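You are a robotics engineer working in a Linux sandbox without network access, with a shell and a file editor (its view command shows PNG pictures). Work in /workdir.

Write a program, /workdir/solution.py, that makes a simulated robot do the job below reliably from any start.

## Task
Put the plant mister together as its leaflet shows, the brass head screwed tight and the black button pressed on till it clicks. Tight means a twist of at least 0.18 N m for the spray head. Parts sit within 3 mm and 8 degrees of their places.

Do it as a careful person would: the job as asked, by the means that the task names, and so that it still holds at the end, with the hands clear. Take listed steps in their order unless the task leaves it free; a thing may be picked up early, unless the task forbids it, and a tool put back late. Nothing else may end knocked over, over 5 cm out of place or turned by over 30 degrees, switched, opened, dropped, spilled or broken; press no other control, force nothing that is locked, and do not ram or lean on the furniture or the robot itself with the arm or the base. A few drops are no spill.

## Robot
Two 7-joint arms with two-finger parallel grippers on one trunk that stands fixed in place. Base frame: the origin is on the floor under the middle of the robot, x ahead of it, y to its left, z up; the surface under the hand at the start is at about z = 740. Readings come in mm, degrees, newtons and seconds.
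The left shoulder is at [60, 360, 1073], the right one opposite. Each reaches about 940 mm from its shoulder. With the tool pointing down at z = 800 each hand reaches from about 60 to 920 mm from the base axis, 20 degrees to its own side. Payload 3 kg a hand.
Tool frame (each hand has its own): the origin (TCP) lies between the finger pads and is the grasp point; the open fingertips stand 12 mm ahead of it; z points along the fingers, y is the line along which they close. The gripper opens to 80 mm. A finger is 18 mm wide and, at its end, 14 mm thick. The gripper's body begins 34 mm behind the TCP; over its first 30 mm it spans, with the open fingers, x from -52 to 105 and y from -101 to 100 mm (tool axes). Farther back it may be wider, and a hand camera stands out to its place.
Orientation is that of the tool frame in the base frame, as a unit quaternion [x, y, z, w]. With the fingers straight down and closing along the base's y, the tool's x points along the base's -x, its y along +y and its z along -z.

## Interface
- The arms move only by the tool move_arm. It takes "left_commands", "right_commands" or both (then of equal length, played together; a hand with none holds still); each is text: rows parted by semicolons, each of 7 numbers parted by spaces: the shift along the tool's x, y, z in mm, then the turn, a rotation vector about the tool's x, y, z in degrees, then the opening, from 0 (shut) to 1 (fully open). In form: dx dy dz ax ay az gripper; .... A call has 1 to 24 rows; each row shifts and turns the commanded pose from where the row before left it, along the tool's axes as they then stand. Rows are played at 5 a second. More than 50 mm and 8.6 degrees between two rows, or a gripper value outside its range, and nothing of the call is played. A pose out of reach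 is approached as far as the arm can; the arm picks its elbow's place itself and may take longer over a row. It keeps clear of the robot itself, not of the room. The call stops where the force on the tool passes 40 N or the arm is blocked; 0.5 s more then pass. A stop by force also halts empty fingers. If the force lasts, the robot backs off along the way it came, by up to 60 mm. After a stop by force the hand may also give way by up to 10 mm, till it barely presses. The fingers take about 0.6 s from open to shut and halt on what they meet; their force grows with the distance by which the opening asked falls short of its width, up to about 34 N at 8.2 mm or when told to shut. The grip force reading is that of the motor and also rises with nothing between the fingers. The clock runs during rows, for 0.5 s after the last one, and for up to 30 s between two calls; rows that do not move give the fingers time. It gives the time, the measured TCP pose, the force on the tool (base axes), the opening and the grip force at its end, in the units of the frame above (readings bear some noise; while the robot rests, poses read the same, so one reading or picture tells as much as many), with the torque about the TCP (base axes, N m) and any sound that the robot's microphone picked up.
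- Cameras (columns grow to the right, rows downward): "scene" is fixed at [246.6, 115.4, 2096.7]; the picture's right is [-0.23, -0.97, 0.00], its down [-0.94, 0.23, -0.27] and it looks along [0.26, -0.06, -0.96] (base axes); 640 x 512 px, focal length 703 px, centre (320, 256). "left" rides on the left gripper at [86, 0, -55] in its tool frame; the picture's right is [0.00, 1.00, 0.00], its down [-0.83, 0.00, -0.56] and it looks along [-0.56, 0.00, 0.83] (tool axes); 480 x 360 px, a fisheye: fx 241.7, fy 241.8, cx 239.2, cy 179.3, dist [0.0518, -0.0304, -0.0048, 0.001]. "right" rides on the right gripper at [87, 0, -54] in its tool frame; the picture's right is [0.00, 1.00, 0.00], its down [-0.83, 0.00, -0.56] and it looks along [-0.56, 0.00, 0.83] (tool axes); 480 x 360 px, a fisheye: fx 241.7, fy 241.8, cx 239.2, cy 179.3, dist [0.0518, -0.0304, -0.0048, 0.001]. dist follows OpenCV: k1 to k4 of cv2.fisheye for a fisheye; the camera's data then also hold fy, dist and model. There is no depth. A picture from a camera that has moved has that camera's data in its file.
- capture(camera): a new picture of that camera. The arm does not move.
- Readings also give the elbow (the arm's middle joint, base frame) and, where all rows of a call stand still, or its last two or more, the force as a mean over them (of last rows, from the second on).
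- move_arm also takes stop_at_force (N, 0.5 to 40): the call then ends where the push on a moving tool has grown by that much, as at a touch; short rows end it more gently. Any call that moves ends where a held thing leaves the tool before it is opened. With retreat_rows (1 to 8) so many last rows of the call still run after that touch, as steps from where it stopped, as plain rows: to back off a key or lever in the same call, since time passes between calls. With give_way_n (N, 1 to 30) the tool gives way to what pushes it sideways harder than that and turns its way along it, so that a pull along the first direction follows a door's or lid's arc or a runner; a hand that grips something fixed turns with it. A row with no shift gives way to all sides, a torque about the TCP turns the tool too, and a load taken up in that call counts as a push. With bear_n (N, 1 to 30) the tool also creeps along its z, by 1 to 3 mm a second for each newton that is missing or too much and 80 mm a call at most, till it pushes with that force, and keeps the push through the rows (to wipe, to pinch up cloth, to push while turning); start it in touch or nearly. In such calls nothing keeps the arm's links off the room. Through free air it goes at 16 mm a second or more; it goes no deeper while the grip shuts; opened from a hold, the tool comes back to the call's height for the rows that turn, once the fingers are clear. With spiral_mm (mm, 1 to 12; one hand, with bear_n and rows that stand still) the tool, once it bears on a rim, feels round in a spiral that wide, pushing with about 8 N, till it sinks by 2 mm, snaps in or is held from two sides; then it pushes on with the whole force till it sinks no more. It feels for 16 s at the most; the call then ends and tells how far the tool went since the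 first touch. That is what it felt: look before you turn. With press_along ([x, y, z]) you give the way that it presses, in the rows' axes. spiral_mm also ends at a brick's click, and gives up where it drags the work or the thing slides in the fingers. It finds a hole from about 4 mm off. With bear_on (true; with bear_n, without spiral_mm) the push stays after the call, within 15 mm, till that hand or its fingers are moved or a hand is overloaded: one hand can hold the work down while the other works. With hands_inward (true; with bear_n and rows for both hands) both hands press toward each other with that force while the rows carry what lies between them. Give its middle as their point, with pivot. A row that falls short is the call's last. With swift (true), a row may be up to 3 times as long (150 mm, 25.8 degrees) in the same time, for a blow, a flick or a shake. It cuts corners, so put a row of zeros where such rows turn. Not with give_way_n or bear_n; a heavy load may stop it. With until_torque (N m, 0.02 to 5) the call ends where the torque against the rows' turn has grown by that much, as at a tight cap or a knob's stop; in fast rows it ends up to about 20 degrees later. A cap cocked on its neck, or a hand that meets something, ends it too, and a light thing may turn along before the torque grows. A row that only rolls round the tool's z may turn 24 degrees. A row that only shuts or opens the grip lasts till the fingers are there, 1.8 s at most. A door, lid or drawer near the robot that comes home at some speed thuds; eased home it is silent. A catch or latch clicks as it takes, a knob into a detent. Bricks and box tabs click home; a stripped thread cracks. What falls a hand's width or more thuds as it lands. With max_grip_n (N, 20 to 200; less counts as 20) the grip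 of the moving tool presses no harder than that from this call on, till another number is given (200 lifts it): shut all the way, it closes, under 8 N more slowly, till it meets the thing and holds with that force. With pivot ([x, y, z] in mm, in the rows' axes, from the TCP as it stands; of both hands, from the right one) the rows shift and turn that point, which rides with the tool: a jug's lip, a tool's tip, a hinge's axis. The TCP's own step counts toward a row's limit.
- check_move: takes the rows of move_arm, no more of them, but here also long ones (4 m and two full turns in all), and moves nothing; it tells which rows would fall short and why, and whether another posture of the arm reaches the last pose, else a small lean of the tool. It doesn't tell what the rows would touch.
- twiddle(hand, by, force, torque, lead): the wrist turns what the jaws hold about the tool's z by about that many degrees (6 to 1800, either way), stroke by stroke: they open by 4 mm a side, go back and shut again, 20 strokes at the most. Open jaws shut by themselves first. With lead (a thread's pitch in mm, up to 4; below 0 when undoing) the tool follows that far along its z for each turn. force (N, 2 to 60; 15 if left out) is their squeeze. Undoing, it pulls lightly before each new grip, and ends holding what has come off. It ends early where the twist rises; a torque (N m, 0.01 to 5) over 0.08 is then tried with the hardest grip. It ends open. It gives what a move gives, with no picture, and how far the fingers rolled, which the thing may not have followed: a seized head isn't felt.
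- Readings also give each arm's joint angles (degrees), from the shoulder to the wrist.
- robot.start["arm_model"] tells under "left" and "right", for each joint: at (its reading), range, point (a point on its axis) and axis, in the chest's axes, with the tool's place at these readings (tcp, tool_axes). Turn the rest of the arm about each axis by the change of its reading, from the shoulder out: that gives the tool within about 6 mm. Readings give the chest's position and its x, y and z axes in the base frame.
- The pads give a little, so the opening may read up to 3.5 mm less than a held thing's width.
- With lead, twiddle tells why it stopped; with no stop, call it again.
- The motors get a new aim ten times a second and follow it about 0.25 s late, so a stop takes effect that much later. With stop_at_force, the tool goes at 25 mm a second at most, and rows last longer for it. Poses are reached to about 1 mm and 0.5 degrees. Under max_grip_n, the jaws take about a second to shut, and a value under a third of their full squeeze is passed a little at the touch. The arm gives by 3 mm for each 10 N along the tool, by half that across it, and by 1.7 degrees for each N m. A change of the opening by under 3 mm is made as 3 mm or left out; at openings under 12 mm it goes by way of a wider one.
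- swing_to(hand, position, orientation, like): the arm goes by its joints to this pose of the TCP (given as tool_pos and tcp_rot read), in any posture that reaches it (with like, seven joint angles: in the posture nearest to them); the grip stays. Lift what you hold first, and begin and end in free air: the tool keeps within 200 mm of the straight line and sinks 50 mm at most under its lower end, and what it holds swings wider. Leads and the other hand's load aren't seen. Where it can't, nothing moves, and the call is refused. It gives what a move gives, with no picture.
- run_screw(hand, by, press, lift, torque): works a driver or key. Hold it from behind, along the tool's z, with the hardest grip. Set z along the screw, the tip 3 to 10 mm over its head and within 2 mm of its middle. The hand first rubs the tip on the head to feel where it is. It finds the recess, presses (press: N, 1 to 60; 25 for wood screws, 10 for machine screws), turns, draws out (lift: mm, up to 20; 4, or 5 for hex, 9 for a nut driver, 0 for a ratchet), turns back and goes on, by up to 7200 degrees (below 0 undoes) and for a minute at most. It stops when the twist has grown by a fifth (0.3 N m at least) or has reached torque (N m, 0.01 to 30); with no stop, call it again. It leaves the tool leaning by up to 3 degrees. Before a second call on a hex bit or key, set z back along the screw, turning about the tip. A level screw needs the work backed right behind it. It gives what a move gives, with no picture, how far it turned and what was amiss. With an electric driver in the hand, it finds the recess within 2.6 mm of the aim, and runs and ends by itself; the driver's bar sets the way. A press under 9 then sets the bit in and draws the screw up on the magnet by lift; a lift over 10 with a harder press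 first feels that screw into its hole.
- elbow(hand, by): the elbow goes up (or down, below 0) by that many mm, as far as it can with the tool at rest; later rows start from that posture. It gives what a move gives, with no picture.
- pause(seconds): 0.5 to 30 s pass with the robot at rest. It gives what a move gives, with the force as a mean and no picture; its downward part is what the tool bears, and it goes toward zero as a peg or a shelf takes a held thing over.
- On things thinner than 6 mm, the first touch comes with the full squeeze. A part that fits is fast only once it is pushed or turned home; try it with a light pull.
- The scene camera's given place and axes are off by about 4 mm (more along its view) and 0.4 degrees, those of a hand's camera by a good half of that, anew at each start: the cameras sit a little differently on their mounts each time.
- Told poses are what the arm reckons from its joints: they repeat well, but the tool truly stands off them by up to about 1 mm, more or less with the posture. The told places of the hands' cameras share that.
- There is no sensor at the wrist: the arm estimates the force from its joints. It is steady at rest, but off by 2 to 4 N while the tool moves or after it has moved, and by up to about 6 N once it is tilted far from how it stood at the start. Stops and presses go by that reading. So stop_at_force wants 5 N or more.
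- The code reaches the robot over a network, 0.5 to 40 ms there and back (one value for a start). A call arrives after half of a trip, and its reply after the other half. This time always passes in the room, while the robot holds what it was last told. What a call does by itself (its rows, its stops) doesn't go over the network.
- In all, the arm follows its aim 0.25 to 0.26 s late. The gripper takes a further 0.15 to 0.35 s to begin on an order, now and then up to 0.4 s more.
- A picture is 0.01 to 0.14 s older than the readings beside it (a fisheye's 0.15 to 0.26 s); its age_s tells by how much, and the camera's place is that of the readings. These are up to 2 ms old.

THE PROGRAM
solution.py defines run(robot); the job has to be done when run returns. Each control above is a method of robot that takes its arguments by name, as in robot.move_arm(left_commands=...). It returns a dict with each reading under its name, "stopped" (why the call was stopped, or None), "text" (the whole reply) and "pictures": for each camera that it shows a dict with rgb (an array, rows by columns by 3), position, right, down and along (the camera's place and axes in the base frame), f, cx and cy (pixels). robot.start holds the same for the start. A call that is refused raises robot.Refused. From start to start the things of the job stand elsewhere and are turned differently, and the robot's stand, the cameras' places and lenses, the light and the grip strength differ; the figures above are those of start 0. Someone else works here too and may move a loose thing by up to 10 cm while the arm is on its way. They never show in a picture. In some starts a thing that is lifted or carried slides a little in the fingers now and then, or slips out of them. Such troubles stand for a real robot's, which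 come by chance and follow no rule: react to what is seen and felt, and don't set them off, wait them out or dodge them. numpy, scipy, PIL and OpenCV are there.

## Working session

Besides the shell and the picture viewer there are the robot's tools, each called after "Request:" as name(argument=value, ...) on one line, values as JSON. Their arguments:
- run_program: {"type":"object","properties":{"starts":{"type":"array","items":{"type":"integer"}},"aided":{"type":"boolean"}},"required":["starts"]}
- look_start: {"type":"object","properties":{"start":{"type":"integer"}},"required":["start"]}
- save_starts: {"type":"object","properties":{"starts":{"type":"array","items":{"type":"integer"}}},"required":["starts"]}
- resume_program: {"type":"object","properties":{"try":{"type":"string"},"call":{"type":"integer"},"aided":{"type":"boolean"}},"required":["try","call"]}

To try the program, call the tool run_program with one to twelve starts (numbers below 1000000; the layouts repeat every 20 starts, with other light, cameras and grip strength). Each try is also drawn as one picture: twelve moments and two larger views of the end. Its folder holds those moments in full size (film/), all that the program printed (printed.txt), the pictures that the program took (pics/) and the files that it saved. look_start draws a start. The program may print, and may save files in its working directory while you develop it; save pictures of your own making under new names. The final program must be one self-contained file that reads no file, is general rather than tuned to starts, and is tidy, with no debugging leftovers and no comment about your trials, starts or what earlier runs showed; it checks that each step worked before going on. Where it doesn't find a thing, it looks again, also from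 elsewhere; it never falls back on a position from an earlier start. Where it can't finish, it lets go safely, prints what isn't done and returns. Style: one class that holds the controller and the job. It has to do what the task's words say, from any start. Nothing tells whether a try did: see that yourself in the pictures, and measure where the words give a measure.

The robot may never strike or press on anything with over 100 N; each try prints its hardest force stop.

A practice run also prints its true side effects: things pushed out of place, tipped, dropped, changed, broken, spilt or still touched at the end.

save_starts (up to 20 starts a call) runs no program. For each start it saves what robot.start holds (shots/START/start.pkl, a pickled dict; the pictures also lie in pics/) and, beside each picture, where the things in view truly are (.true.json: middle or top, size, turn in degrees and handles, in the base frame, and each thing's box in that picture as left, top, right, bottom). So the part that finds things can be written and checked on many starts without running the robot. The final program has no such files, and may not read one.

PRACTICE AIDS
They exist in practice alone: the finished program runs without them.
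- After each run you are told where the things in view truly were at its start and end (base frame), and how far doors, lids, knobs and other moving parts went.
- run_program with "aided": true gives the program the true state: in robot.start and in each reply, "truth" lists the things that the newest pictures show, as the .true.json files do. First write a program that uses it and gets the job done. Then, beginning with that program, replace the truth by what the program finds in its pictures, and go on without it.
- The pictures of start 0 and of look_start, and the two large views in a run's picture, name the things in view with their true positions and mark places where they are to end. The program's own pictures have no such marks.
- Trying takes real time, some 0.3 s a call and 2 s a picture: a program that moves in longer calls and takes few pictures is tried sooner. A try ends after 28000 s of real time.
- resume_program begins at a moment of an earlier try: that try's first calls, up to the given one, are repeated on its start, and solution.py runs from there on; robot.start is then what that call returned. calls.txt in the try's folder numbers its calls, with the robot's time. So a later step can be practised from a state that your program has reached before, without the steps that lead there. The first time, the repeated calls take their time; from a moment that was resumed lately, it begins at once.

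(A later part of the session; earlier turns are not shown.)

Request:
run_program(starts=[8,9,10,11,12,13,14,15,16,17,18,19], aided=true)

```text
start 8: the program ran to its end; ended at 359 s after 254 calls; force stops 0; side effects: none; picture: runs/018_start8/film.png
truly, at the start (base frame, mm): mister bottle middle [668.0, 62.0, 797.0], turned -125.0 degrees; pump barrel middle [741.0, 259.0, 807.0], turned -105.0 degrees; pump spring middle [727.0, 212.0, 788.0], turned -105.0 degrees; pump plunger middle [714.0, 164.0, 793.0], turned -105.0 degrees; spray head middle [531.0, -107.0, 756.0], turned -113.0 degrees; thumb button middle [577.0, -3.0, 748.0], turned -99.0 degrees; corner post middle [587.0, -360.0, 819.0], turned 0.0 degrees; corner post middle [587.0, -410.0, 819.0], turned -90.0 degrees; clear pane middle [737.0, -369.0, 803.0], turned 0.0 degrees; pump parts holder middle [727.0, 212.0, 761.0], turned -105.0 degrees; clear pane middle [737.0, -413.0, 803.0], turned 0.0 degrees; corner post middle [587.0, -460.0, 819.0], turned -90.0 degrees; post holder middle [587.0, -435.0, 753.0], turned -90.0 degrees; clear pane middle [737.0, -457.0, 803.0], turned 0.0 degrees; corner post middle [587.0, -510.0, 819.0], turned -180.0 degrees; pane holder middle [737.0, -435.0, 753.0], turned -90.0 degrees
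truly, at the end (base frame, mm): mister bottle middle [673.0, 68.0, 797.0], turned -161.0 degrees; pump plunger middle [673.0, 68.0, 881.0], turned -152.0 degrees; spray head middle [681.0, 60.0, 861.0], turned 134.0 degrees; thumb button middle [673.0, 68.0, 911.0], turned -96.0 degrees; corner post middle [587.0, -460.0, 819.0], turned -90.0 degrees; corner post middle [587.0, -510.0, 819.0], turned -180.0 degrees; corner post middle [587.0, -410.0, 819.0], turned -90.0 degrees; corner post middle [587.0, -360.0, 819.0], turned 0.0 degrees; post holder middle [587.0, -435.0, 753.0], turned -90.0 degrees; clear pane middle [737.0, -501.0, 803.0], turned 0.0 degrees; clear pane middle [737.0, -457.0, 803.0], turned 0.0 degrees; clear pane middle [737.0, -413.0, 803.0], turned 0.0 degrees; clear pane middle [737.0, -369.0, 803.0], turned 0.0 degrees
barrel left c53 w18.3 0  10; spring left c10 w10.8 0  78; plunger left c28 w9.0 0  110; head left c77 w36.9 0  112;    tighten -20 [  10.   39.   13.  110.  140.   31. -165.] gf 37.1 w 57.3 31.5 hand 35 head 5.0 bottle 1.0 0.4 
   tighten -21 [  13.   39.   10.  110.  142.   32. -164.] gf 37.6 w 57.3 31.5 hand 36 head 1.0 bottle 1.0 0.24 
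   tighten -21 [  17.   38.    6.  110.  141.   34. -161.] gf 37.1 w 57.3 31.5 hand 36 head 1.0 bottle 1.0 0.34 
button left c23 w23.7 0 snap 164; DONE 358.8

start 9: the program ran to its end; ended at 389 s after 290 calls; force stops 0; side effects: none; picture: runs/018_start9/film.png
truly, at the start (base frame, mm): mister bottle middle [654.0, -205.0, 797.0], turned -36.0 degrees; pump barrel middle [507.0, 82.0, 807.0], turned -114.0 degrees; pump spring middle [486.0, 37.0, 788.0], turned -114.0 degrees; pump plunger middle [466.0, -8.0, 793.0], turned -114.0 degrees; spray head middle [594.0, -298.0, 756.0], turned -28.0 degrees; thumb button middle [614.0, 7.0, 748.0], turned -119.0 degrees; corner post middle [487.0, -460.0, 819.0], turned 0.0 degrees; corner post middle [487.0, -510.0, 819.0], turned -90.0 degrees; corner post middle [487.0, -560.0, 819.0], turned -90.0 degrees; clear pane middle [637.0, -469.0, 803.0], turned 0.0 degrees; clear pane middle [637.0, -513.0, 803.0], turned 0.0 degrees; corner post middle [487.0, -610.0, 819.0], turned -180.0 degrees; clear pane middle [637.0, -557.0, 803.0], turned 0.0 degrees; clear pane middle [637.0, -601.0, 803.0], turned 0.0 degrees; post holder middle [487.0, -535.0, 753.0], turned -90.0 degrees; pane holder middle [637.0, -535.0, 753.0], turned -90.0 degrees
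truly, at the end (base frame, mm): mister bottle middle [587.0, -129.0, 797.0], turned 82.0 degrees; pump plunger middle [587.0, -129.0, 881.0], turned 5.0 degrees; spray head middle [588.0, -140.0, 861.0], turned 95.0 degrees; thumb button middle [588.0, -128.0, 911.0], turned -61.0 degrees; corner post middle [487.0, -460.0, 819.0], turned 0.0 degrees; corner post middle [487.0, -510.0, 819.0], turned -90.0 degrees; corner post middle [487.0, -560.0, 819.0], turned -90.0 degrees; corner post middle [487.0, -610.0, 819.0], turned -180.0 degrees; post holder middle [487.0, -535.0, 753.0], turned -90.0 degrees; clear pane middle [637.0, -469.0, 803.0], turned 0.0 degrees; clear pane middle [637.0, -513.0, 803.0], turned 0.0 degrees; clear pane middle [637.0, -557.0, 803.0], turned 0.0 degrees; clear pane middle [637.0, -601.0, 803.0], turned 0.0 degrees; pane holder middle [637.0, -535.0, 753.0], turned -90.0 degrees
bottle right c84 w28.8bottle [ 654. -205.  740.] -> [ 582. -138.  740.]
barrel right c58 w18.6 0  10; spring right c10 w10.8 0  78; plunger right c28 w9.0 0  110; head right c34 w36.9 0  112;    tighten -41 [ 162.  -82. -117.  107.  -11.   -2.  -78.] gf 33.3 w 56.7 31.6 hand 35 head 7.0 bottle 1.0 0.44 
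   tighten -41 [ 161.  -83. -117.  108.  -14.   -2.  -76.] gf 33.3 w 55.8 31.6 hand 35 head 2.0 bottle 1.0 0.51 
   tighten -41 [ 161.  -82. -118.  108.  -13.   -2.  -76.] gf 32.3 w 56.1 31.6 hand 35 head 2.0 bottle 1.0 0.44 
button right c18 w24.2 0 snap 164; DONE 389.0

start 10: the program ran to its end; ended at 388 s after 288 calls; force stops 0; side effects: none; picture: runs/018_start10/film.png
truly, at the start (base frame, mm): mister bottle middle [670.0, 92.0, 797.0], turned 178.0 degrees; pump barrel middle [593.0, 268.0, 807.0], turned -64.0 degrees; pump spring middle [614.0, 223.0, 788.0], turned -64.0 degrees; pump plunger middle [636.0, 178.0, 793.0], turned -64.0 degrees; spray head middle [733.0, -164.0, 756.0], turned 79.0 degrees; thumb button middle [756.0, -10.0, 748.0], turned -79.0 degrees; corner post middle [587.0, -310.0, 819.0], turned 0.0 degrees; corner post middle [587.0, -360.0, 819.0], turned -90.0 degrees; corner post middle [587.0, -410.0, 819.0], turned -90.0 degrees; clear pane middle [737.0, -319.0, 803.0], turned 0.0 degrees; post holder middle [587.0, -385.0, 753.0], turned -90.0 degrees; corner post middle [587.0, -460.0, 819.0], turned 180.0 degrees; clear pane middle [737.0, -363.0, 803.0], turned 0.0 degrees; clear pane middle [737.0, -407.0, 803.0], turned 0.0 degrees; pump parts holder middle [614.0, 223.0, 761.0], turned -64.0 degrees; pane holder middle [737.0, -385.0, 753.0], turned -90.0 degrees
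truly, at the end (base frame, mm): mister bottle middle [622.0, 55.0, 797.0], turned -69.0 degrees; pump plunger middle [622.0, 56.0, 881.0], turned 55.0 degrees; spray head middle [628.0, 46.0, 861.0], turned 123.0 degrees; thumb button middle [622.0, 56.0, 911.0], turned -78.0 degrees; corner post middle [587.0, -460.0, 819.0], turned 180.0 degrees; corner post middle [587.0, -410.0, 819.0], turned -90.0 degrees; corner post middle [587.0, -360.0, 819.0], turned -90.0 degrees; corner post middle [587.0, -310.0, 819.0], turned 0.0 degrees; post holder middle [587.0, -385.0, 753.0], turned -90.0 degrees; clear pane middle [737.0, -451.0, 803.0], turned 0.0 degrees; clear pane middle [737.0, -407.0, 803.0], turned 0.0 degrees; clear pane middle [737.0, -363.0, 803.0], turned 0.0 degrees
bottle left c52 w28.9bottle [670.  92. 740.] -> [620.  40. 740.]
barrel left c55 w18.2 0  10; spring left c10 w10.8 0  78; plunger left c24 w9.1 0  110; head right c94 w36.1 0  112;    tighten -26 [ 145.  -76. -122.  127.   -9.  -31.  -70.] gf 33.5 w 56.7 31.6 hand 35 head 7.0 bottle 0.0 0.26 
   tighten -26 [ 143.  -78. -120.  127.   -4.  -30.  -76.] gf 33.0 w 55.8 31.5 hand 35 head 1.0 bottle 0.0 0.2 
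   tighten -26 [ 143.  -78. -119.  128.   -4.  -30.  -78.] gf 32.4 w 56.0 31.6 hand 35 head 3.0 bottle 2.0 0.25 
button right c47 w24.1 0 snap 164; DONE 387.6

start 11: the program ran to its end; ended at 198 s after 158 calls; force stops 0; side effects: none; picture: runs/018_start11/film.png
truly, at the start (base frame, mm): mister bottle middle [547.0, -19.0, 797.0], turned 141.0 degrees; pump barrel middle [578.0, 205.0, 807.0], turned -69.0 degrees; pump spring middle [594.0, 158.0, 788.0], turned -69.0 degrees; pump plunger middle [612.0, 111.0, 793.0], turned -69.0 degrees; spray head middle [633.0, -123.0, 756.0], turned -65.0 degrees; thumb button middle [683.0, -38.0, 748.0], turned 54.0 degrees; corner post middle [487.0, -410.0, 819.0], turned 0.0 degrees; pump parts holder middle [594.0, 158.0, 761.0], turned -69.0 degrees; clear pane middle [637.0, -419.0, 803.0], turned 0.0 degrees; corner post middle [487.0, -460.0, 819.0], turned -90.0 degrees; clear pane middle [637.0, -463.0, 803.0], turned 0.0 degrees; corner post middle [487.0, -510.0, 819.0], turned -90.0 degrees; clear pane middle [637.0, -507.0, 803.0], turned 0.0 degrees; post holder middle [487.0, -485.0, 753.0], turned -90.0 degrees; pane holder middle [637.0, -485.0, 753.0], turned -90.0 degrees; corner post middle [487.0, -560.0, 819.0], turned 180.0 degrees
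truly, at the end (base frame, mm): mister bottle middle [550.0, -14.0, 797.0], turned -88.0 degrees; pump plunger middle [550.0, -14.0, 881.0], turned 44.0 degrees; spray head middle [555.0, -23.0, 861.0], turned 117.0 degrees; thumb button middle [683.0, -38.0, 748.0], turned 54.0 degrees; pump parts holder middle [594.0, 158.0, 761.0], turned -69.0 degrees; mister leaflet middle [896.0, -9.0, 873.0], turned -105.0 degrees; corner post middle [487.0, -410.0, 819.0], turned 0.0 degrees
barrel left c54 w18.1 0  10; spring left c10 w10.7 0  78; plunger left c28 w9.1 0  110; head right c23 w36.5 0  112; FAIL before hold Setback('short [524.93757033  34.95788618 843.        ] (array([518.5,  45.3, 864. ]), np.float64(-63.36992117870698), np.float64(-62.113234622221405)) out of reach, approached as far as the arm can: row 3 (row 3: joint 6 at its end (1 is at the shoulder); short by 36.0 mm and 0.0 degrees)\nright_to 
   bottle [550.0, -14.0, 797.0] -88.0 0
   barrel [550.0, -14.0, 811.0] 49.0 0
   spring [549.0, -13.0, 834.0] 63.0 0
   plunger [550.0, -14.0, 881.0] 44.0 0
   head [555.0, -23.0, 861.0] 117.0 0
   button [683.0, -38.0, 748.0] 54.0 0
   holder [594.0, 158.0, 761.0] -69.0 0

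start 12: the program ran to its end; ended at 200 s after 157 calls; force stops 0; side effects: none; picture: runs/018_start12/film.png
truly, at the start (base frame, mm): mister bottle middle [563.0, 17.0, 797.0], turned 175.0 degrees; pump barrel middle [757.0, 162.0, 807.0], turned -90.0 degrees; pump spring middle [756.0, 113.0, 788.0], turned -90.0 degrees; pump plunger middle [755.0, 63.0, 793.0], turned -90.0 degrees; spray head middle [607.0, -97.0, 756.0], turned 12.0 degrees; thumb button middle [617.0, -174.0, 748.0], turned 175.0 degrees; corner post middle [537.0, -410.0, 819.0], turned 0.0 degrees; corner post middle [537.0, -460.0, 819.0], turned -90.0 degrees; clear pane middle [687.0, -419.0, 803.0], turned 0.0 degrees; corner post middle [537.0, -510.0, 819.0], turned -90.0 degrees; clear pane middle [687.0, -463.0, 803.0], turned 0.0 degrees; pump parts holder middle [756.0, 113.0, 761.0], turned -90.0 degrees; clear pane middle [687.0, -507.0, 803.0], turned 0.0 degrees; post holder middle [537.0, -485.0, 753.0], turned -90.0 degrees; corner post middle [537.0, -560.0, 819.0], turned 180.0 degrees
truly, at the end (base frame, mm): mister bottle middle [569.0, 15.0, 797.0], turned -65.0 degrees; pump plunger middle [568.0, 15.0, 881.0], turned 3.0 degrees; spray head middle [579.0, 12.0, 861.0], turned 167.0 degrees; thumb button middle [617.0, -174.0, 748.0], turned 175.0 degrees; pump parts holder middle [756.0, 113.0, 761.0], turned -90.0 degrees; mister leaflet middle [939.0, -97.0, 873.0], turned -89.0 degrees
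barrel left c54 w18.0 0  10; spring left c10 w10.7 0  78; plunger left c28 w9.0 0  110; head right c21 w36.5 0  112; FAIL before hold Setback('short [540.91222545  62.28717501 843.        ] (array([530.5,  76.9, 872.3]), np.float64(-59.96975600996848), np.float64(-61.90986593529636)) out of reach, approached as far as the arm can: row 2 (row 2: joint 6 at its end (1 is at the shoulder); short by 6.0 mm and 0.0 degrees)\nright_tool 
   bottle [569.0, 15.0, 797.0] -65.0 0
   barrel [568.0, 14.0, 811.0] 18.0 0
   spring [567.0, 15.0, 834.0] 48.0 0
   plunger [568.0, 15.0, 881.0] 3.0 0
   head [579.0, 12.0, 861.0] 167.0 0
   button [617.0, -174.0, 748.0] 175.0 0
   holder [756.0, 113.0, 761.0] -90.0 0

start 13: the program ran to its end; ended at 90 s after 78 calls; force stops 0; side effects: none; picture: runs/018_start13/film.png
truly, at the start (base frame, mm): mister bottle middle [611.0, -92.0, 797.0], turned 124.0 degrees; pump barrel middle [780.0, 151.0, 807.0], turned -109.0 degrees; pump spring middle [763.0, 105.0, 788.0], turned -109.0 degrees; pump plunger middle [747.0, 57.0, 793.0], turned -109.0 degrees; spray head middle [786.0, -256.0, 756.0], turned 15.0 degrees; thumb button middle [774.0, -132.0, 748.0], turned 98.0 degrees; pump parts holder middle [763.0, 105.0, 761.0], turned -109.0 degrees; corner post middle [587.0, -460.0, 819.0], turned 0.0 degrees; mister leaflet middle [971.0, -5.0, 873.0], turned -85.0 degrees; corner post middle [587.0, -510.0, 819.0], turned -90.0 degrees; clear pane middle [737.0, -469.0, 803.0], turned 0.0 degrees; corner post middle [587.0, -560.0, 819.0], turned -90.0 degrees; clear pane middle [737.0, -513.0, 803.0], turned 0.0 degrees
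truly, at the end (base frame, mm): mister bottle middle [611.0, -92.0, 797.0], turned 124.0 degrees; pump barrel middle [610.0, -92.0, 811.0], turned -121.0 degrees; pump plunger middle [610.0, -93.0, 881.0], turned -118.0 degrees; spray head middle [807.0, -262.0, 756.0], turned 11.0 degrees; thumb button middle [774.0, -132.0, 748.0], turned 98.0 degrees; clear pane middle [737.0, -469.0, 803.0], turned 0.0 degrees; clear pane middle [737.0, -513.0, 803.0], turned 0.0 degrees; corner post middle [587.0, -460.0, 819.0], turned 0.0 degrees; mister leaflet middle [971.0, -5.0, 873.0], turned -85.0 degrees; pane holder middle [737.0, -535.0, 753.0], turned -90.0 degrees; clear pane middle [737.0, -557.0, 803.0], turned 0.0 degrees; corner post middle [587.0, -510.0, 819.0], turned -90.0 degrees; clear pane middle [737.0, -601.0, 803.0], turned 0.0 degrees; post holder middle [587.0, -535.0, 753.0], turned -90.0 degrees; pump parts holder middle [763.0, 105.0, 761.0], turned -109.0 degrees
barrel left c53 w18.5 0  10; spring left c10 w10.8   SLID spring [-1.1 -0.1 -4.8] tilt 1 w 10.6
 0  78; plunger left c28 w9.0 0  110; head right c41 w36.7FAIL lift head Setback('stopped in row 5 (right hand): the held thing left the tool; the commanded pose is now the measured one') 
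   bottle [611.0, -92.0, 797.0] 124.0 0
   barrel [610.0, -92.0, 811.0] -121.0 0
   spring [610.0, -91.0, 834.0] -154.0 0
   plunger [610.0, -93.0, 881.0] -118.0 0
   head [807.0, -262.0, 756.0] 11.0 0
   button [774.0, -132.0, 748.0] 98.0 0
   holder [763.0, 105.0, 761.0] -109.0 0

start 14: the program ran to its end; ended at 95 s after 81 calls; force stops 0; side effects: none; picture: runs/018_start14/film.png
truly, at the start (base frame, mm): mister bottle middle [537.0, -45.0, 797.0], turned 9.0 degrees; pump barrel middle [724.0, 162.0, 807.0], turned -78.0 degrees; pump spring middle [732.0, 114.0, 788.0], turned -78.0 degrees; pump plunger middle [742.0, 65.0, 793.0], turned -78.0 degrees; spray head middle [595.0, -218.0, 756.0], turned 157.0 degrees; thumb button middle [630.0, -56.0, 748.0], turned 60.0 degrees; corner post middle [587.0, -410.0, 819.0], turned 0.0 degrees; corner post middle [587.0, -460.0, 819.0], turned -90.0 degrees; corner post middle [587.0, -510.0, 819.0], turned -90.0 degrees; pump parts holder middle [732.0, 114.0, 761.0], turned -78.0 degrees; corner post middle [587.0, -560.0, 819.0], turned -180.0 degrees; post holder middle [587.0, -485.0, 753.0], turned -90.0 degrees; clear pane middle [737.0, -419.0, 803.0], turned 0.0 degrees; clear pane middle [737.0, -463.0, 803.0], turned 0.0 degrees; clear pane middle [737.0, -507.0, 803.0], turned 0.0 degrees
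truly, at the end (base frame, mm): mister bottle middle [537.0, -45.0, 797.0], turned 9.0 degrees; pump barrel middle [537.0, -45.0, 811.0], turned -81.0 degrees; pump plunger middle [538.0, -45.0, 881.0], turned -85.0 degrees; spray head middle [619.0, -254.0, 756.0], turned 169.0 degrees; thumb button middle [630.0, -56.0, 748.0], turned 60.0 degrees; corner post middle [587.0, -410.0, 819.0], turned 0.0 degrees; corner post middle [587.0, -460.0, 819.0], turned -90.0 degrees; clear pane middle [737.0, -419.0, 803.0], turned 0.0 degrees; clear pane middle [737.0, -463.0, 803.0], turned 0.0 degrees; post holder middle [587.0, -485.0, 753.0], turned -90.0 degrees; corner post middle [587.0, -510.0, 819.0], turned -90.0 degrees; pane holder middle [737.0, -485.0, 753.0], turned -90.0 degrees; clear pane middle [737.0, -507.0, 803.0], turned 0.0 degrees; corner post middle [587.0, -560.0, 819.0], turned -180.0 degrees; clear pane middle [737.0, -551.0, 803.0], turned 0.0 degrees; mister leaflet middle [976.0, -107.0, 873.0], turned -86.0 degrees
barrel left c53 w18.6 0  10; spring left c10 w10.9 0  78; plunger left c28 w9.0 0  110; MOVED head [ 584.87444661 -213.70195759  760.        ] [ 618.73061531 -265.05795256  760.        ]
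head right c104 w37.1FAIL lift head Setback('stopped in row 4 (right hand): the held thing left the tool; the commanded pose is now the measured one') 
   bottle [537.0, -45.0, 797.0] 9.0 0
   barrel [537.0, -45.0, 811.0] -81.0 0
   spring [537.0, -44.0, 834.0] -69.0 0
   plunger [538.0, -45.0, 881.0] -85.0 0
   head [619.0, -254.0, 756.0] 169.0 0
   button [630.0, -56.0, 748.0] 60.0 0
   holder [732.0, 114.0, 761.0] -78.0 0

start 15: the program ran to its end; ended at 82 s after 76 calls; force stops 0; side effects: none; picture: runs/018_start15/film.png
truly, at the start (base frame, mm): mister bottle middle [689.0, -19.0, 797.0], turned -167.0 degrees; pump barrel middle [524.0, 114.0, 807.0], turned -61.0 degrees; pump spring middle [546.0, 70.0, 788.0], turned -61.0 degrees; pump plunger middle [570.0, 26.0, 793.0], turned -61.0 degrees; spray head middle [638.0, -122.0, 756.0], turned 43.0 degrees; thumb button middle [689.0, -265.0, 748.0], turned 136.0 degrees; corner post middle [487.0, -510.0, 819.0], turned 0.0 degrees; clear pane middle [637.0, -519.0, 803.0], turned 0.0 degrees; corner post middle [487.0, -560.0, 819.0], turned -90.0 degrees; clear pane middle [637.0, -563.0, 803.0], turned 0.0 degrees; pump parts holder middle [546.0, 70.0, 761.0], turned -61.0 degrees; corner post middle [487.0, -610.0, 819.0], turned -90.0 degrees; clear pane middle [637.0, -607.0, 803.0], turned 0.0 degrees; post holder middle [487.0, -585.0, 753.0], turned -90.0 degrees; pane holder middle [637.0, -585.0, 753.0], turned -90.0 degrees; corner post middle [487.0, -660.0, 819.0], turned 180.0 degrees
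truly, at the end (base frame, mm): mister bottle middle [689.0, -19.0, 797.0], turned -167.0 degrees; pump barrel middle [689.0, -19.0, 811.0], turned -75.0 degrees; pump plunger middle [690.0, -20.0, 881.0], turned -64.0 degrees; spray head middle [636.0, -115.0, 756.0], turned 38.0 degrees; thumb button middle [689.0, -265.0, 748.0], turned 136.0 degrees; pump parts holder middle [546.0, 70.0, 761.0], turned -61.0 degrees; mister leaflet middle [887.0, -166.0, 873.0], turned -97.0 degrees; clear pane middle [637.0, -519.0, 803.0], turned 0.0 degrees
barrel right c53 w18.2 0  10; spring right c10 w10.6 0  78; plunger right c28 w9.1 0  110; head right c22 w36.1FAIL lift head Setback('stopped in row 4 (right hand): the held thing left the tool; the commanded pose is now the measured one') 
   bottle [689.0, -19.0, 797.0] -167.0 0
   barrel [689.0, -19.0, 811.0] -75.0 0
   spring [689.0, -20.0, 834.0] -48.0 0
   plunger [690.0, -20.0, 881.0] -64.0 0
   head [636.0, -115.0, 756.0] 38.0 0
   button [689.0, -265.0, 748.0] 136.0 0
   holder [546.0, 70.0, 761.0] -61.0 0

start 16: the program ran to its end; ended at 211 s after 172 calls; force stops 0; side effects: none; picture: runs/018_start16/film.png
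truly, at the start (base frame, mm): mister bottle middle [641.0, -79.0, 797.0], turned 94.0 degrees; pump barrel middle [608.0, 119.0, 807.0], turned -71.0 degrees; pump spring middle [622.0, 72.0, 788.0], turned -71.0 degrees; pump plunger middle [638.0, 25.0, 793.0], turned -71.0 degrees; spray head middle [562.0, -169.0, 756.0], turned -2.0 degrees; thumb button middle [668.0, -194.0, 748.0], turned -159.0 degrees; corner post middle [537.0, -460.0, 819.0], turned 0.0 degrees; corner post middle [537.0, -510.0, 819.0], turned -90.0 degrees; pump parts holder middle [622.0, 72.0, 761.0], turned -71.0 degrees; clear pane middle [687.0, -469.0, 803.0], turned 0.0 degrees; corner post middle [537.0, -560.0, 819.0], turned -90.0 degrees; post holder middle [537.0, -535.0, 753.0], turned -90.0 degrees; clear pane middle [687.0, -513.0, 803.0], turned 0.0 degrees; mister leaflet middle [855.0, 4.0, 873.0], turned -88.0 degrees; corner post middle [537.0, -610.0, 819.0], turned -180.0 degrees
truly, at the end (base frame, mm): mister bottle middle [523.0, -37.0, 797.0], turned -173.0 degrees; pump plunger middle [524.0, -37.0, 881.0], turned 12.0 degrees; spray head middle [528.0, -47.0, 861.0], turned 114.0 degrees; thumb button middle [668.0, -194.0, 748.0], turned -159.0 degrees; pump parts holder middle [622.0, 72.0, 761.0], turned -71.0 degrees; mister leaflet middle [855.0, 4.0, 873.0], turned -88.0 degrees
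bottle right c56 w28.8bottle [641. -79. 740.] -> [520. -41. 740.]
barrel left c54 w18.1 0  10; spring left c10 w10.6 0  78; plunger left c28 w9.1 0  110; head right c25 w36.7 0  112; FAIL before hold Setback('short [500.69960594  13.27616159 843.        ] (array([493.5,  25.5, 866.4]), np.float64(-67.031294200513), np.float64(-61.99754288663398)) out of reach, approached as far as the arm can: row 2 (row 2: joint 6 at its end (1 is at the shoulder); short by 7.0 mm and 0.0 degrees)\nright_tool_p 
   bottle [523.0, -37.0, 797.0] -173.0 0
   barrel [523.0, -37.0, 811.0] 16.0 0
   spring [524.0, -37.0, 834.0] 21.0 0
   plunger [524.0, -37.0, 881.0] 12.0 0
   head [528.0, -47.0, 861.0] 114.0 0
   button [668.0, -194.0, 748.0] -159.0 0
   holder [622.0, 72.0, 761.0] -71.0 0

start 17: the program ran to its end; ended at 90 s after 76 calls; force stops 0; side effects: none; picture: runs/018_start17/film.png
truly, at the start (base frame, mm): mister bottle middle [630.0, 21.0, 797.0], turned 145.0 degrees; pump barrel middle [666.0, 222.0, 807.0], turned -90.0 degrees; pump spring middle [665.0, 173.0, 788.0], turned -90.0 degrees; pump plunger middle [665.0, 123.0, 793.0], turned -90.0 degrees; spray head middle [591.0, -155.0, 756.0], turned 54.0 degrees; thumb button middle [555.0, -4.0, 748.0], turned 27.0 degrees; clear pane middle [637.0, -419.0, 803.0], turned 0.0 degrees; corner post middle [487.0, -410.0, 819.0], turned 0.0 degrees; clear pane middle [637.0, -463.0, 803.0], turned 0.0 degrees; pump parts holder middle [665.0, 173.0, 761.0], turned -90.0 degrees; mister leaflet middle [876.0, -19.0, 873.0], turned -87.0 degrees; corner post middle [487.0, -460.0, 819.0], turned -90.0 degrees; clear pane middle [637.0, -507.0, 803.0], turned 0.0 degrees; corner post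 middle [487.0, -510.0, 819.0], turned -90.0 degrees; pane holder middle [637.0, -485.0, 753.0], turned -90.0 degrees; clear pane middle [637.0, -551.0, 803.0], turned 0.0 degrees
truly, at the end (base frame, mm): mister bottle middle [630.0, 21.0, 797.0], turned 145.0 degrees; pump barrel middle [630.0, 21.0, 811.0], turned -103.0 degrees; pump plunger middle [629.0, 21.0, 881.0], turned -121.0 degrees; spray head middle [593.0, -129.0, 756.0], turned 33.0 degrees; thumb button middle [555.0, -4.0, 748.0], turned 27.0 degrees; clear pane middle [637.0, -419.0, 803.0], turned 0.0 degrees; mister leaflet middle [876.0, -19.0, 873.0], turned -87.0 degrees; clear pane middle [637.0, -463.0, 803.0], turned 0.0 degrees; pump parts holder middle [665.0, 173.0, 761.0], turned -90.0 degrees; pane holder middle [637.0, -485.0, 753.0], turned -90.0 degrees; post holder middle [487.0, -485.0, 753.0], turned -90.0 degrees
barrel left c53 w18.1 0  10; spring left c10 w10.5 0  78; plunger left c28 w8.5 0  110; head right c67 w36.1FAIL lift head Setback('stopped in row 4 (right hand): the held thing left the tool; the commanded pose is now the measured one') 
   bottle [630.0, 21.0, 797.0] 145.0 0
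   barrel [630.0, 21.0, 811.0] -103.0 0
   spring [630.0, 20.0, 834.0] -59.0 0
   plunger [629.0, 21.0, 881.0] -121.0 0
   head [593.0, -129.0, 756.0] 33.0 0
   button [555.0, -4.0, 748.0] 27.0 0
   holder [665.0, 173.0, 761.0] -90.0 0

start 18: the program ran to its end; ended at 28 s after 23 calls; force stops 0; side effects: none; picture: runs/018_start18/film.png
truly, at the start (base frame, mm): mister bottle middle [699.0, 241.0, 797.0], turned -89.0 degrees; pump barrel middle [602.0, 214.0, 807.0], turned -87.0 degrees; pump spring middle [603.0, 165.0, 788.0], turned -87.0 degrees; pump plunger middle [605.0, 115.0, 793.0], turned -87.0 degrees; spray head middle [641.0, 47.0, 756.0], turned 1.0 degrees; thumb button middle [703.0, -295.0, 748.0], turned 118.0 degrees; pump parts holder middle [603.0, 165.0, 761.0], turned -87.0 degrees; corner post middle [537.0, -410.0, 819.0], turned 0.0 degrees
truly, at the end (base frame, mm): mister bottle middle [691.0, 243.0, 801.0], turned -93.0 degrees; pump barrel middle [602.0, 214.0, 807.0], turned -87.0 degrees; pump spring middle [603.0, 165.0, 788.0], turned -87.0 degrees; pump plunger middle [605.0, 115.0, 793.0], turned -87.0 degrees; spray head middle [641.0, 47.0, 756.0], turned 1.0 degrees; thumb button middle [703.0, -295.0, 748.0], turned 118.0 degrees; pump parts holder middle [603.0, 165.0, 761.0], turned -87.0 degrees; corner post middle [537.0, -460.0, 819.0], turned -90.0 degrees; corner post middle [537.0, -510.0, 819.0], turned -90.0 degrees; corner post middle [537.0, -410.0, 819.0], turned 0.0 degrees; corner post middle [537.0, -560.0, 819.0], turned -180.0 degrees; post holder middle [537.0, -485.0, 753.0], turned -90.0 degrees; mister leaflet middle [937.0, -39.0, 873.0], turned -81.0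 degrees; clear pane middle [687.0, -463.0, 803.0], turned 0.0 degrees; clear pane middle [687.0, -507.0, 803.0], turned 0.0 degrees; clear pane middle [687.0, -419.0, 803.0], turned 0.0 degrees
bottle left c27 w28.1FAIL carry bottle Setback('stopped in row 4 (left hand): the held thing left the tool; the commanded pose is now the measured one') 
   bottle [692.0, 243.0, 801.0] -93.0 10
   barrel [602.0, 214.0, 807.0] -87.0 2
   spring [603.0, 165.0, 788.0] -87.0 0
   plunger [605.0, 115.0, 793.0] -87.0 0
   head [641.0, 47.0, 756.0] 1.0 0
   button [703.0, -295.0, 748.0] 118.0 0
   holder [603.0, 165.0, 761.0] -87.0 0

start 19: the program ran to its end; ended at 111 s after 93 calls; force stops 1, the hardest at 40 N; side effects: mister leaflet is still touched; picture: runs/018_start19/film.png
truly, at the start (base frame, mm): mister bottle middle [701.0, -335.0, 797.0], turned 27.0 degrees; pump barrel middle [665.0, 38.0, 807.0], turned -72.0 degrees; pump spring middle [678.0, -9.0, 788.0], turned -72.0 degrees; pump plunger middle [694.0, -57.0, 793.0], turned -72.0 degrees; spray head middle [773.0, 71.0, 756.0], turned 100.0 degrees; thumb button middle [683.0, -183.0, 748.0], turned 83.0 degrees; corner post middle [587.0, -460.0, 819.0], turned 0.0 degrees; corner post middle [587.0, -510.0, 819.0], turned -90.0 degrees; corner post middle [587.0, -560.0, 819.0], turned -90.0 degrees; corner post middle [587.0, -610.0, 819.0], turned 180.0 degrees; post holder middle [587.0, -535.0, 753.0], turned -90.0 degrees; clear pane middle [737.0, -469.0, 803.0], turned 0.0 degrees; pump parts holder middle [678.0, -9.0, 761.0], turned -72.0 degrees; clear pane middle [737.0, -513.0, 803.0], turned 0.0 degrees; clear pane middle [737.0, -557.0, 803.0], turned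 0.0 degrees; pane holder middle [737.0, -535.0, 753.0], turned -90.0 degrees
truly, at the end (base frame, mm): mister bottle middle [539.0, -161.0, 797.0], turned 27.0 degrees; pump barrel middle [539.0, -161.0, 811.0], turned -78.0 degrees; pump plunger middle [540.0, -161.0, 881.0], turned -77.0 degrees; spray head middle [773.0, 71.0, 756.0], turned 100.0 degrees; thumb button middle [683.0, -183.0, 748.0], turned 83.0 degrees; pump parts holder middle [678.0, -9.0, 761.0], turned -72.0 degrees; mister leaflet middle [917.0, -66.0, 873.0], turned -89.0 degrees; corner post middle [587.0, -460.0, 819.0], turned 0.0 degrees; corner post middle [587.0, -510.0, 819.0], turned -90.0 degrees; corner post middle [587.0, -560.0, 819.0], turned -90.0 degrees; corner post middle [587.0, -610.0, 819.0], turned 180.0 degrees; post holder middle [587.0, -535.0, 753.0], turned -90.0 degrees; clear pane middle [737.0, -469.0, 803.0], turned 0.0 degrees; clear pane middle [737.0, -513.0, 803.0], turned 0.0 degrees; clear pane middle [737.0, -557.0, 803.0], turned 0.0 degrees
bottle right c128 w28.6bottle [ 701. -335.  740.] -> [ 539. -161.  740.]
barrel left c54 w18.2 0  10; spring right c10 w10.9 0  78; plunger right c28 w9.0 0  110; FAIL grasp head Setback('stopped in row 4 (left hand): the force on the tool passed its limit at 40 N (the readings are from after the stop); the commanded pose is now the measured one') 
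   bottle [539.0, -161.0, 797.0] 27.0 0
   barrel [539.0, -161.0, 811.0] -78.0 0
   spring [540.0, -161.0, 834.0] -33.0 0
   plunger [540.0, -161.0, 881.0] -77.0 0
   head [773.0, 71.0, 756.0] 100.0 0
   button [683.0, -183.0, 748.0] 83.0 0
   holder [678.0, -9.0, 761.0] -72.0 0
```

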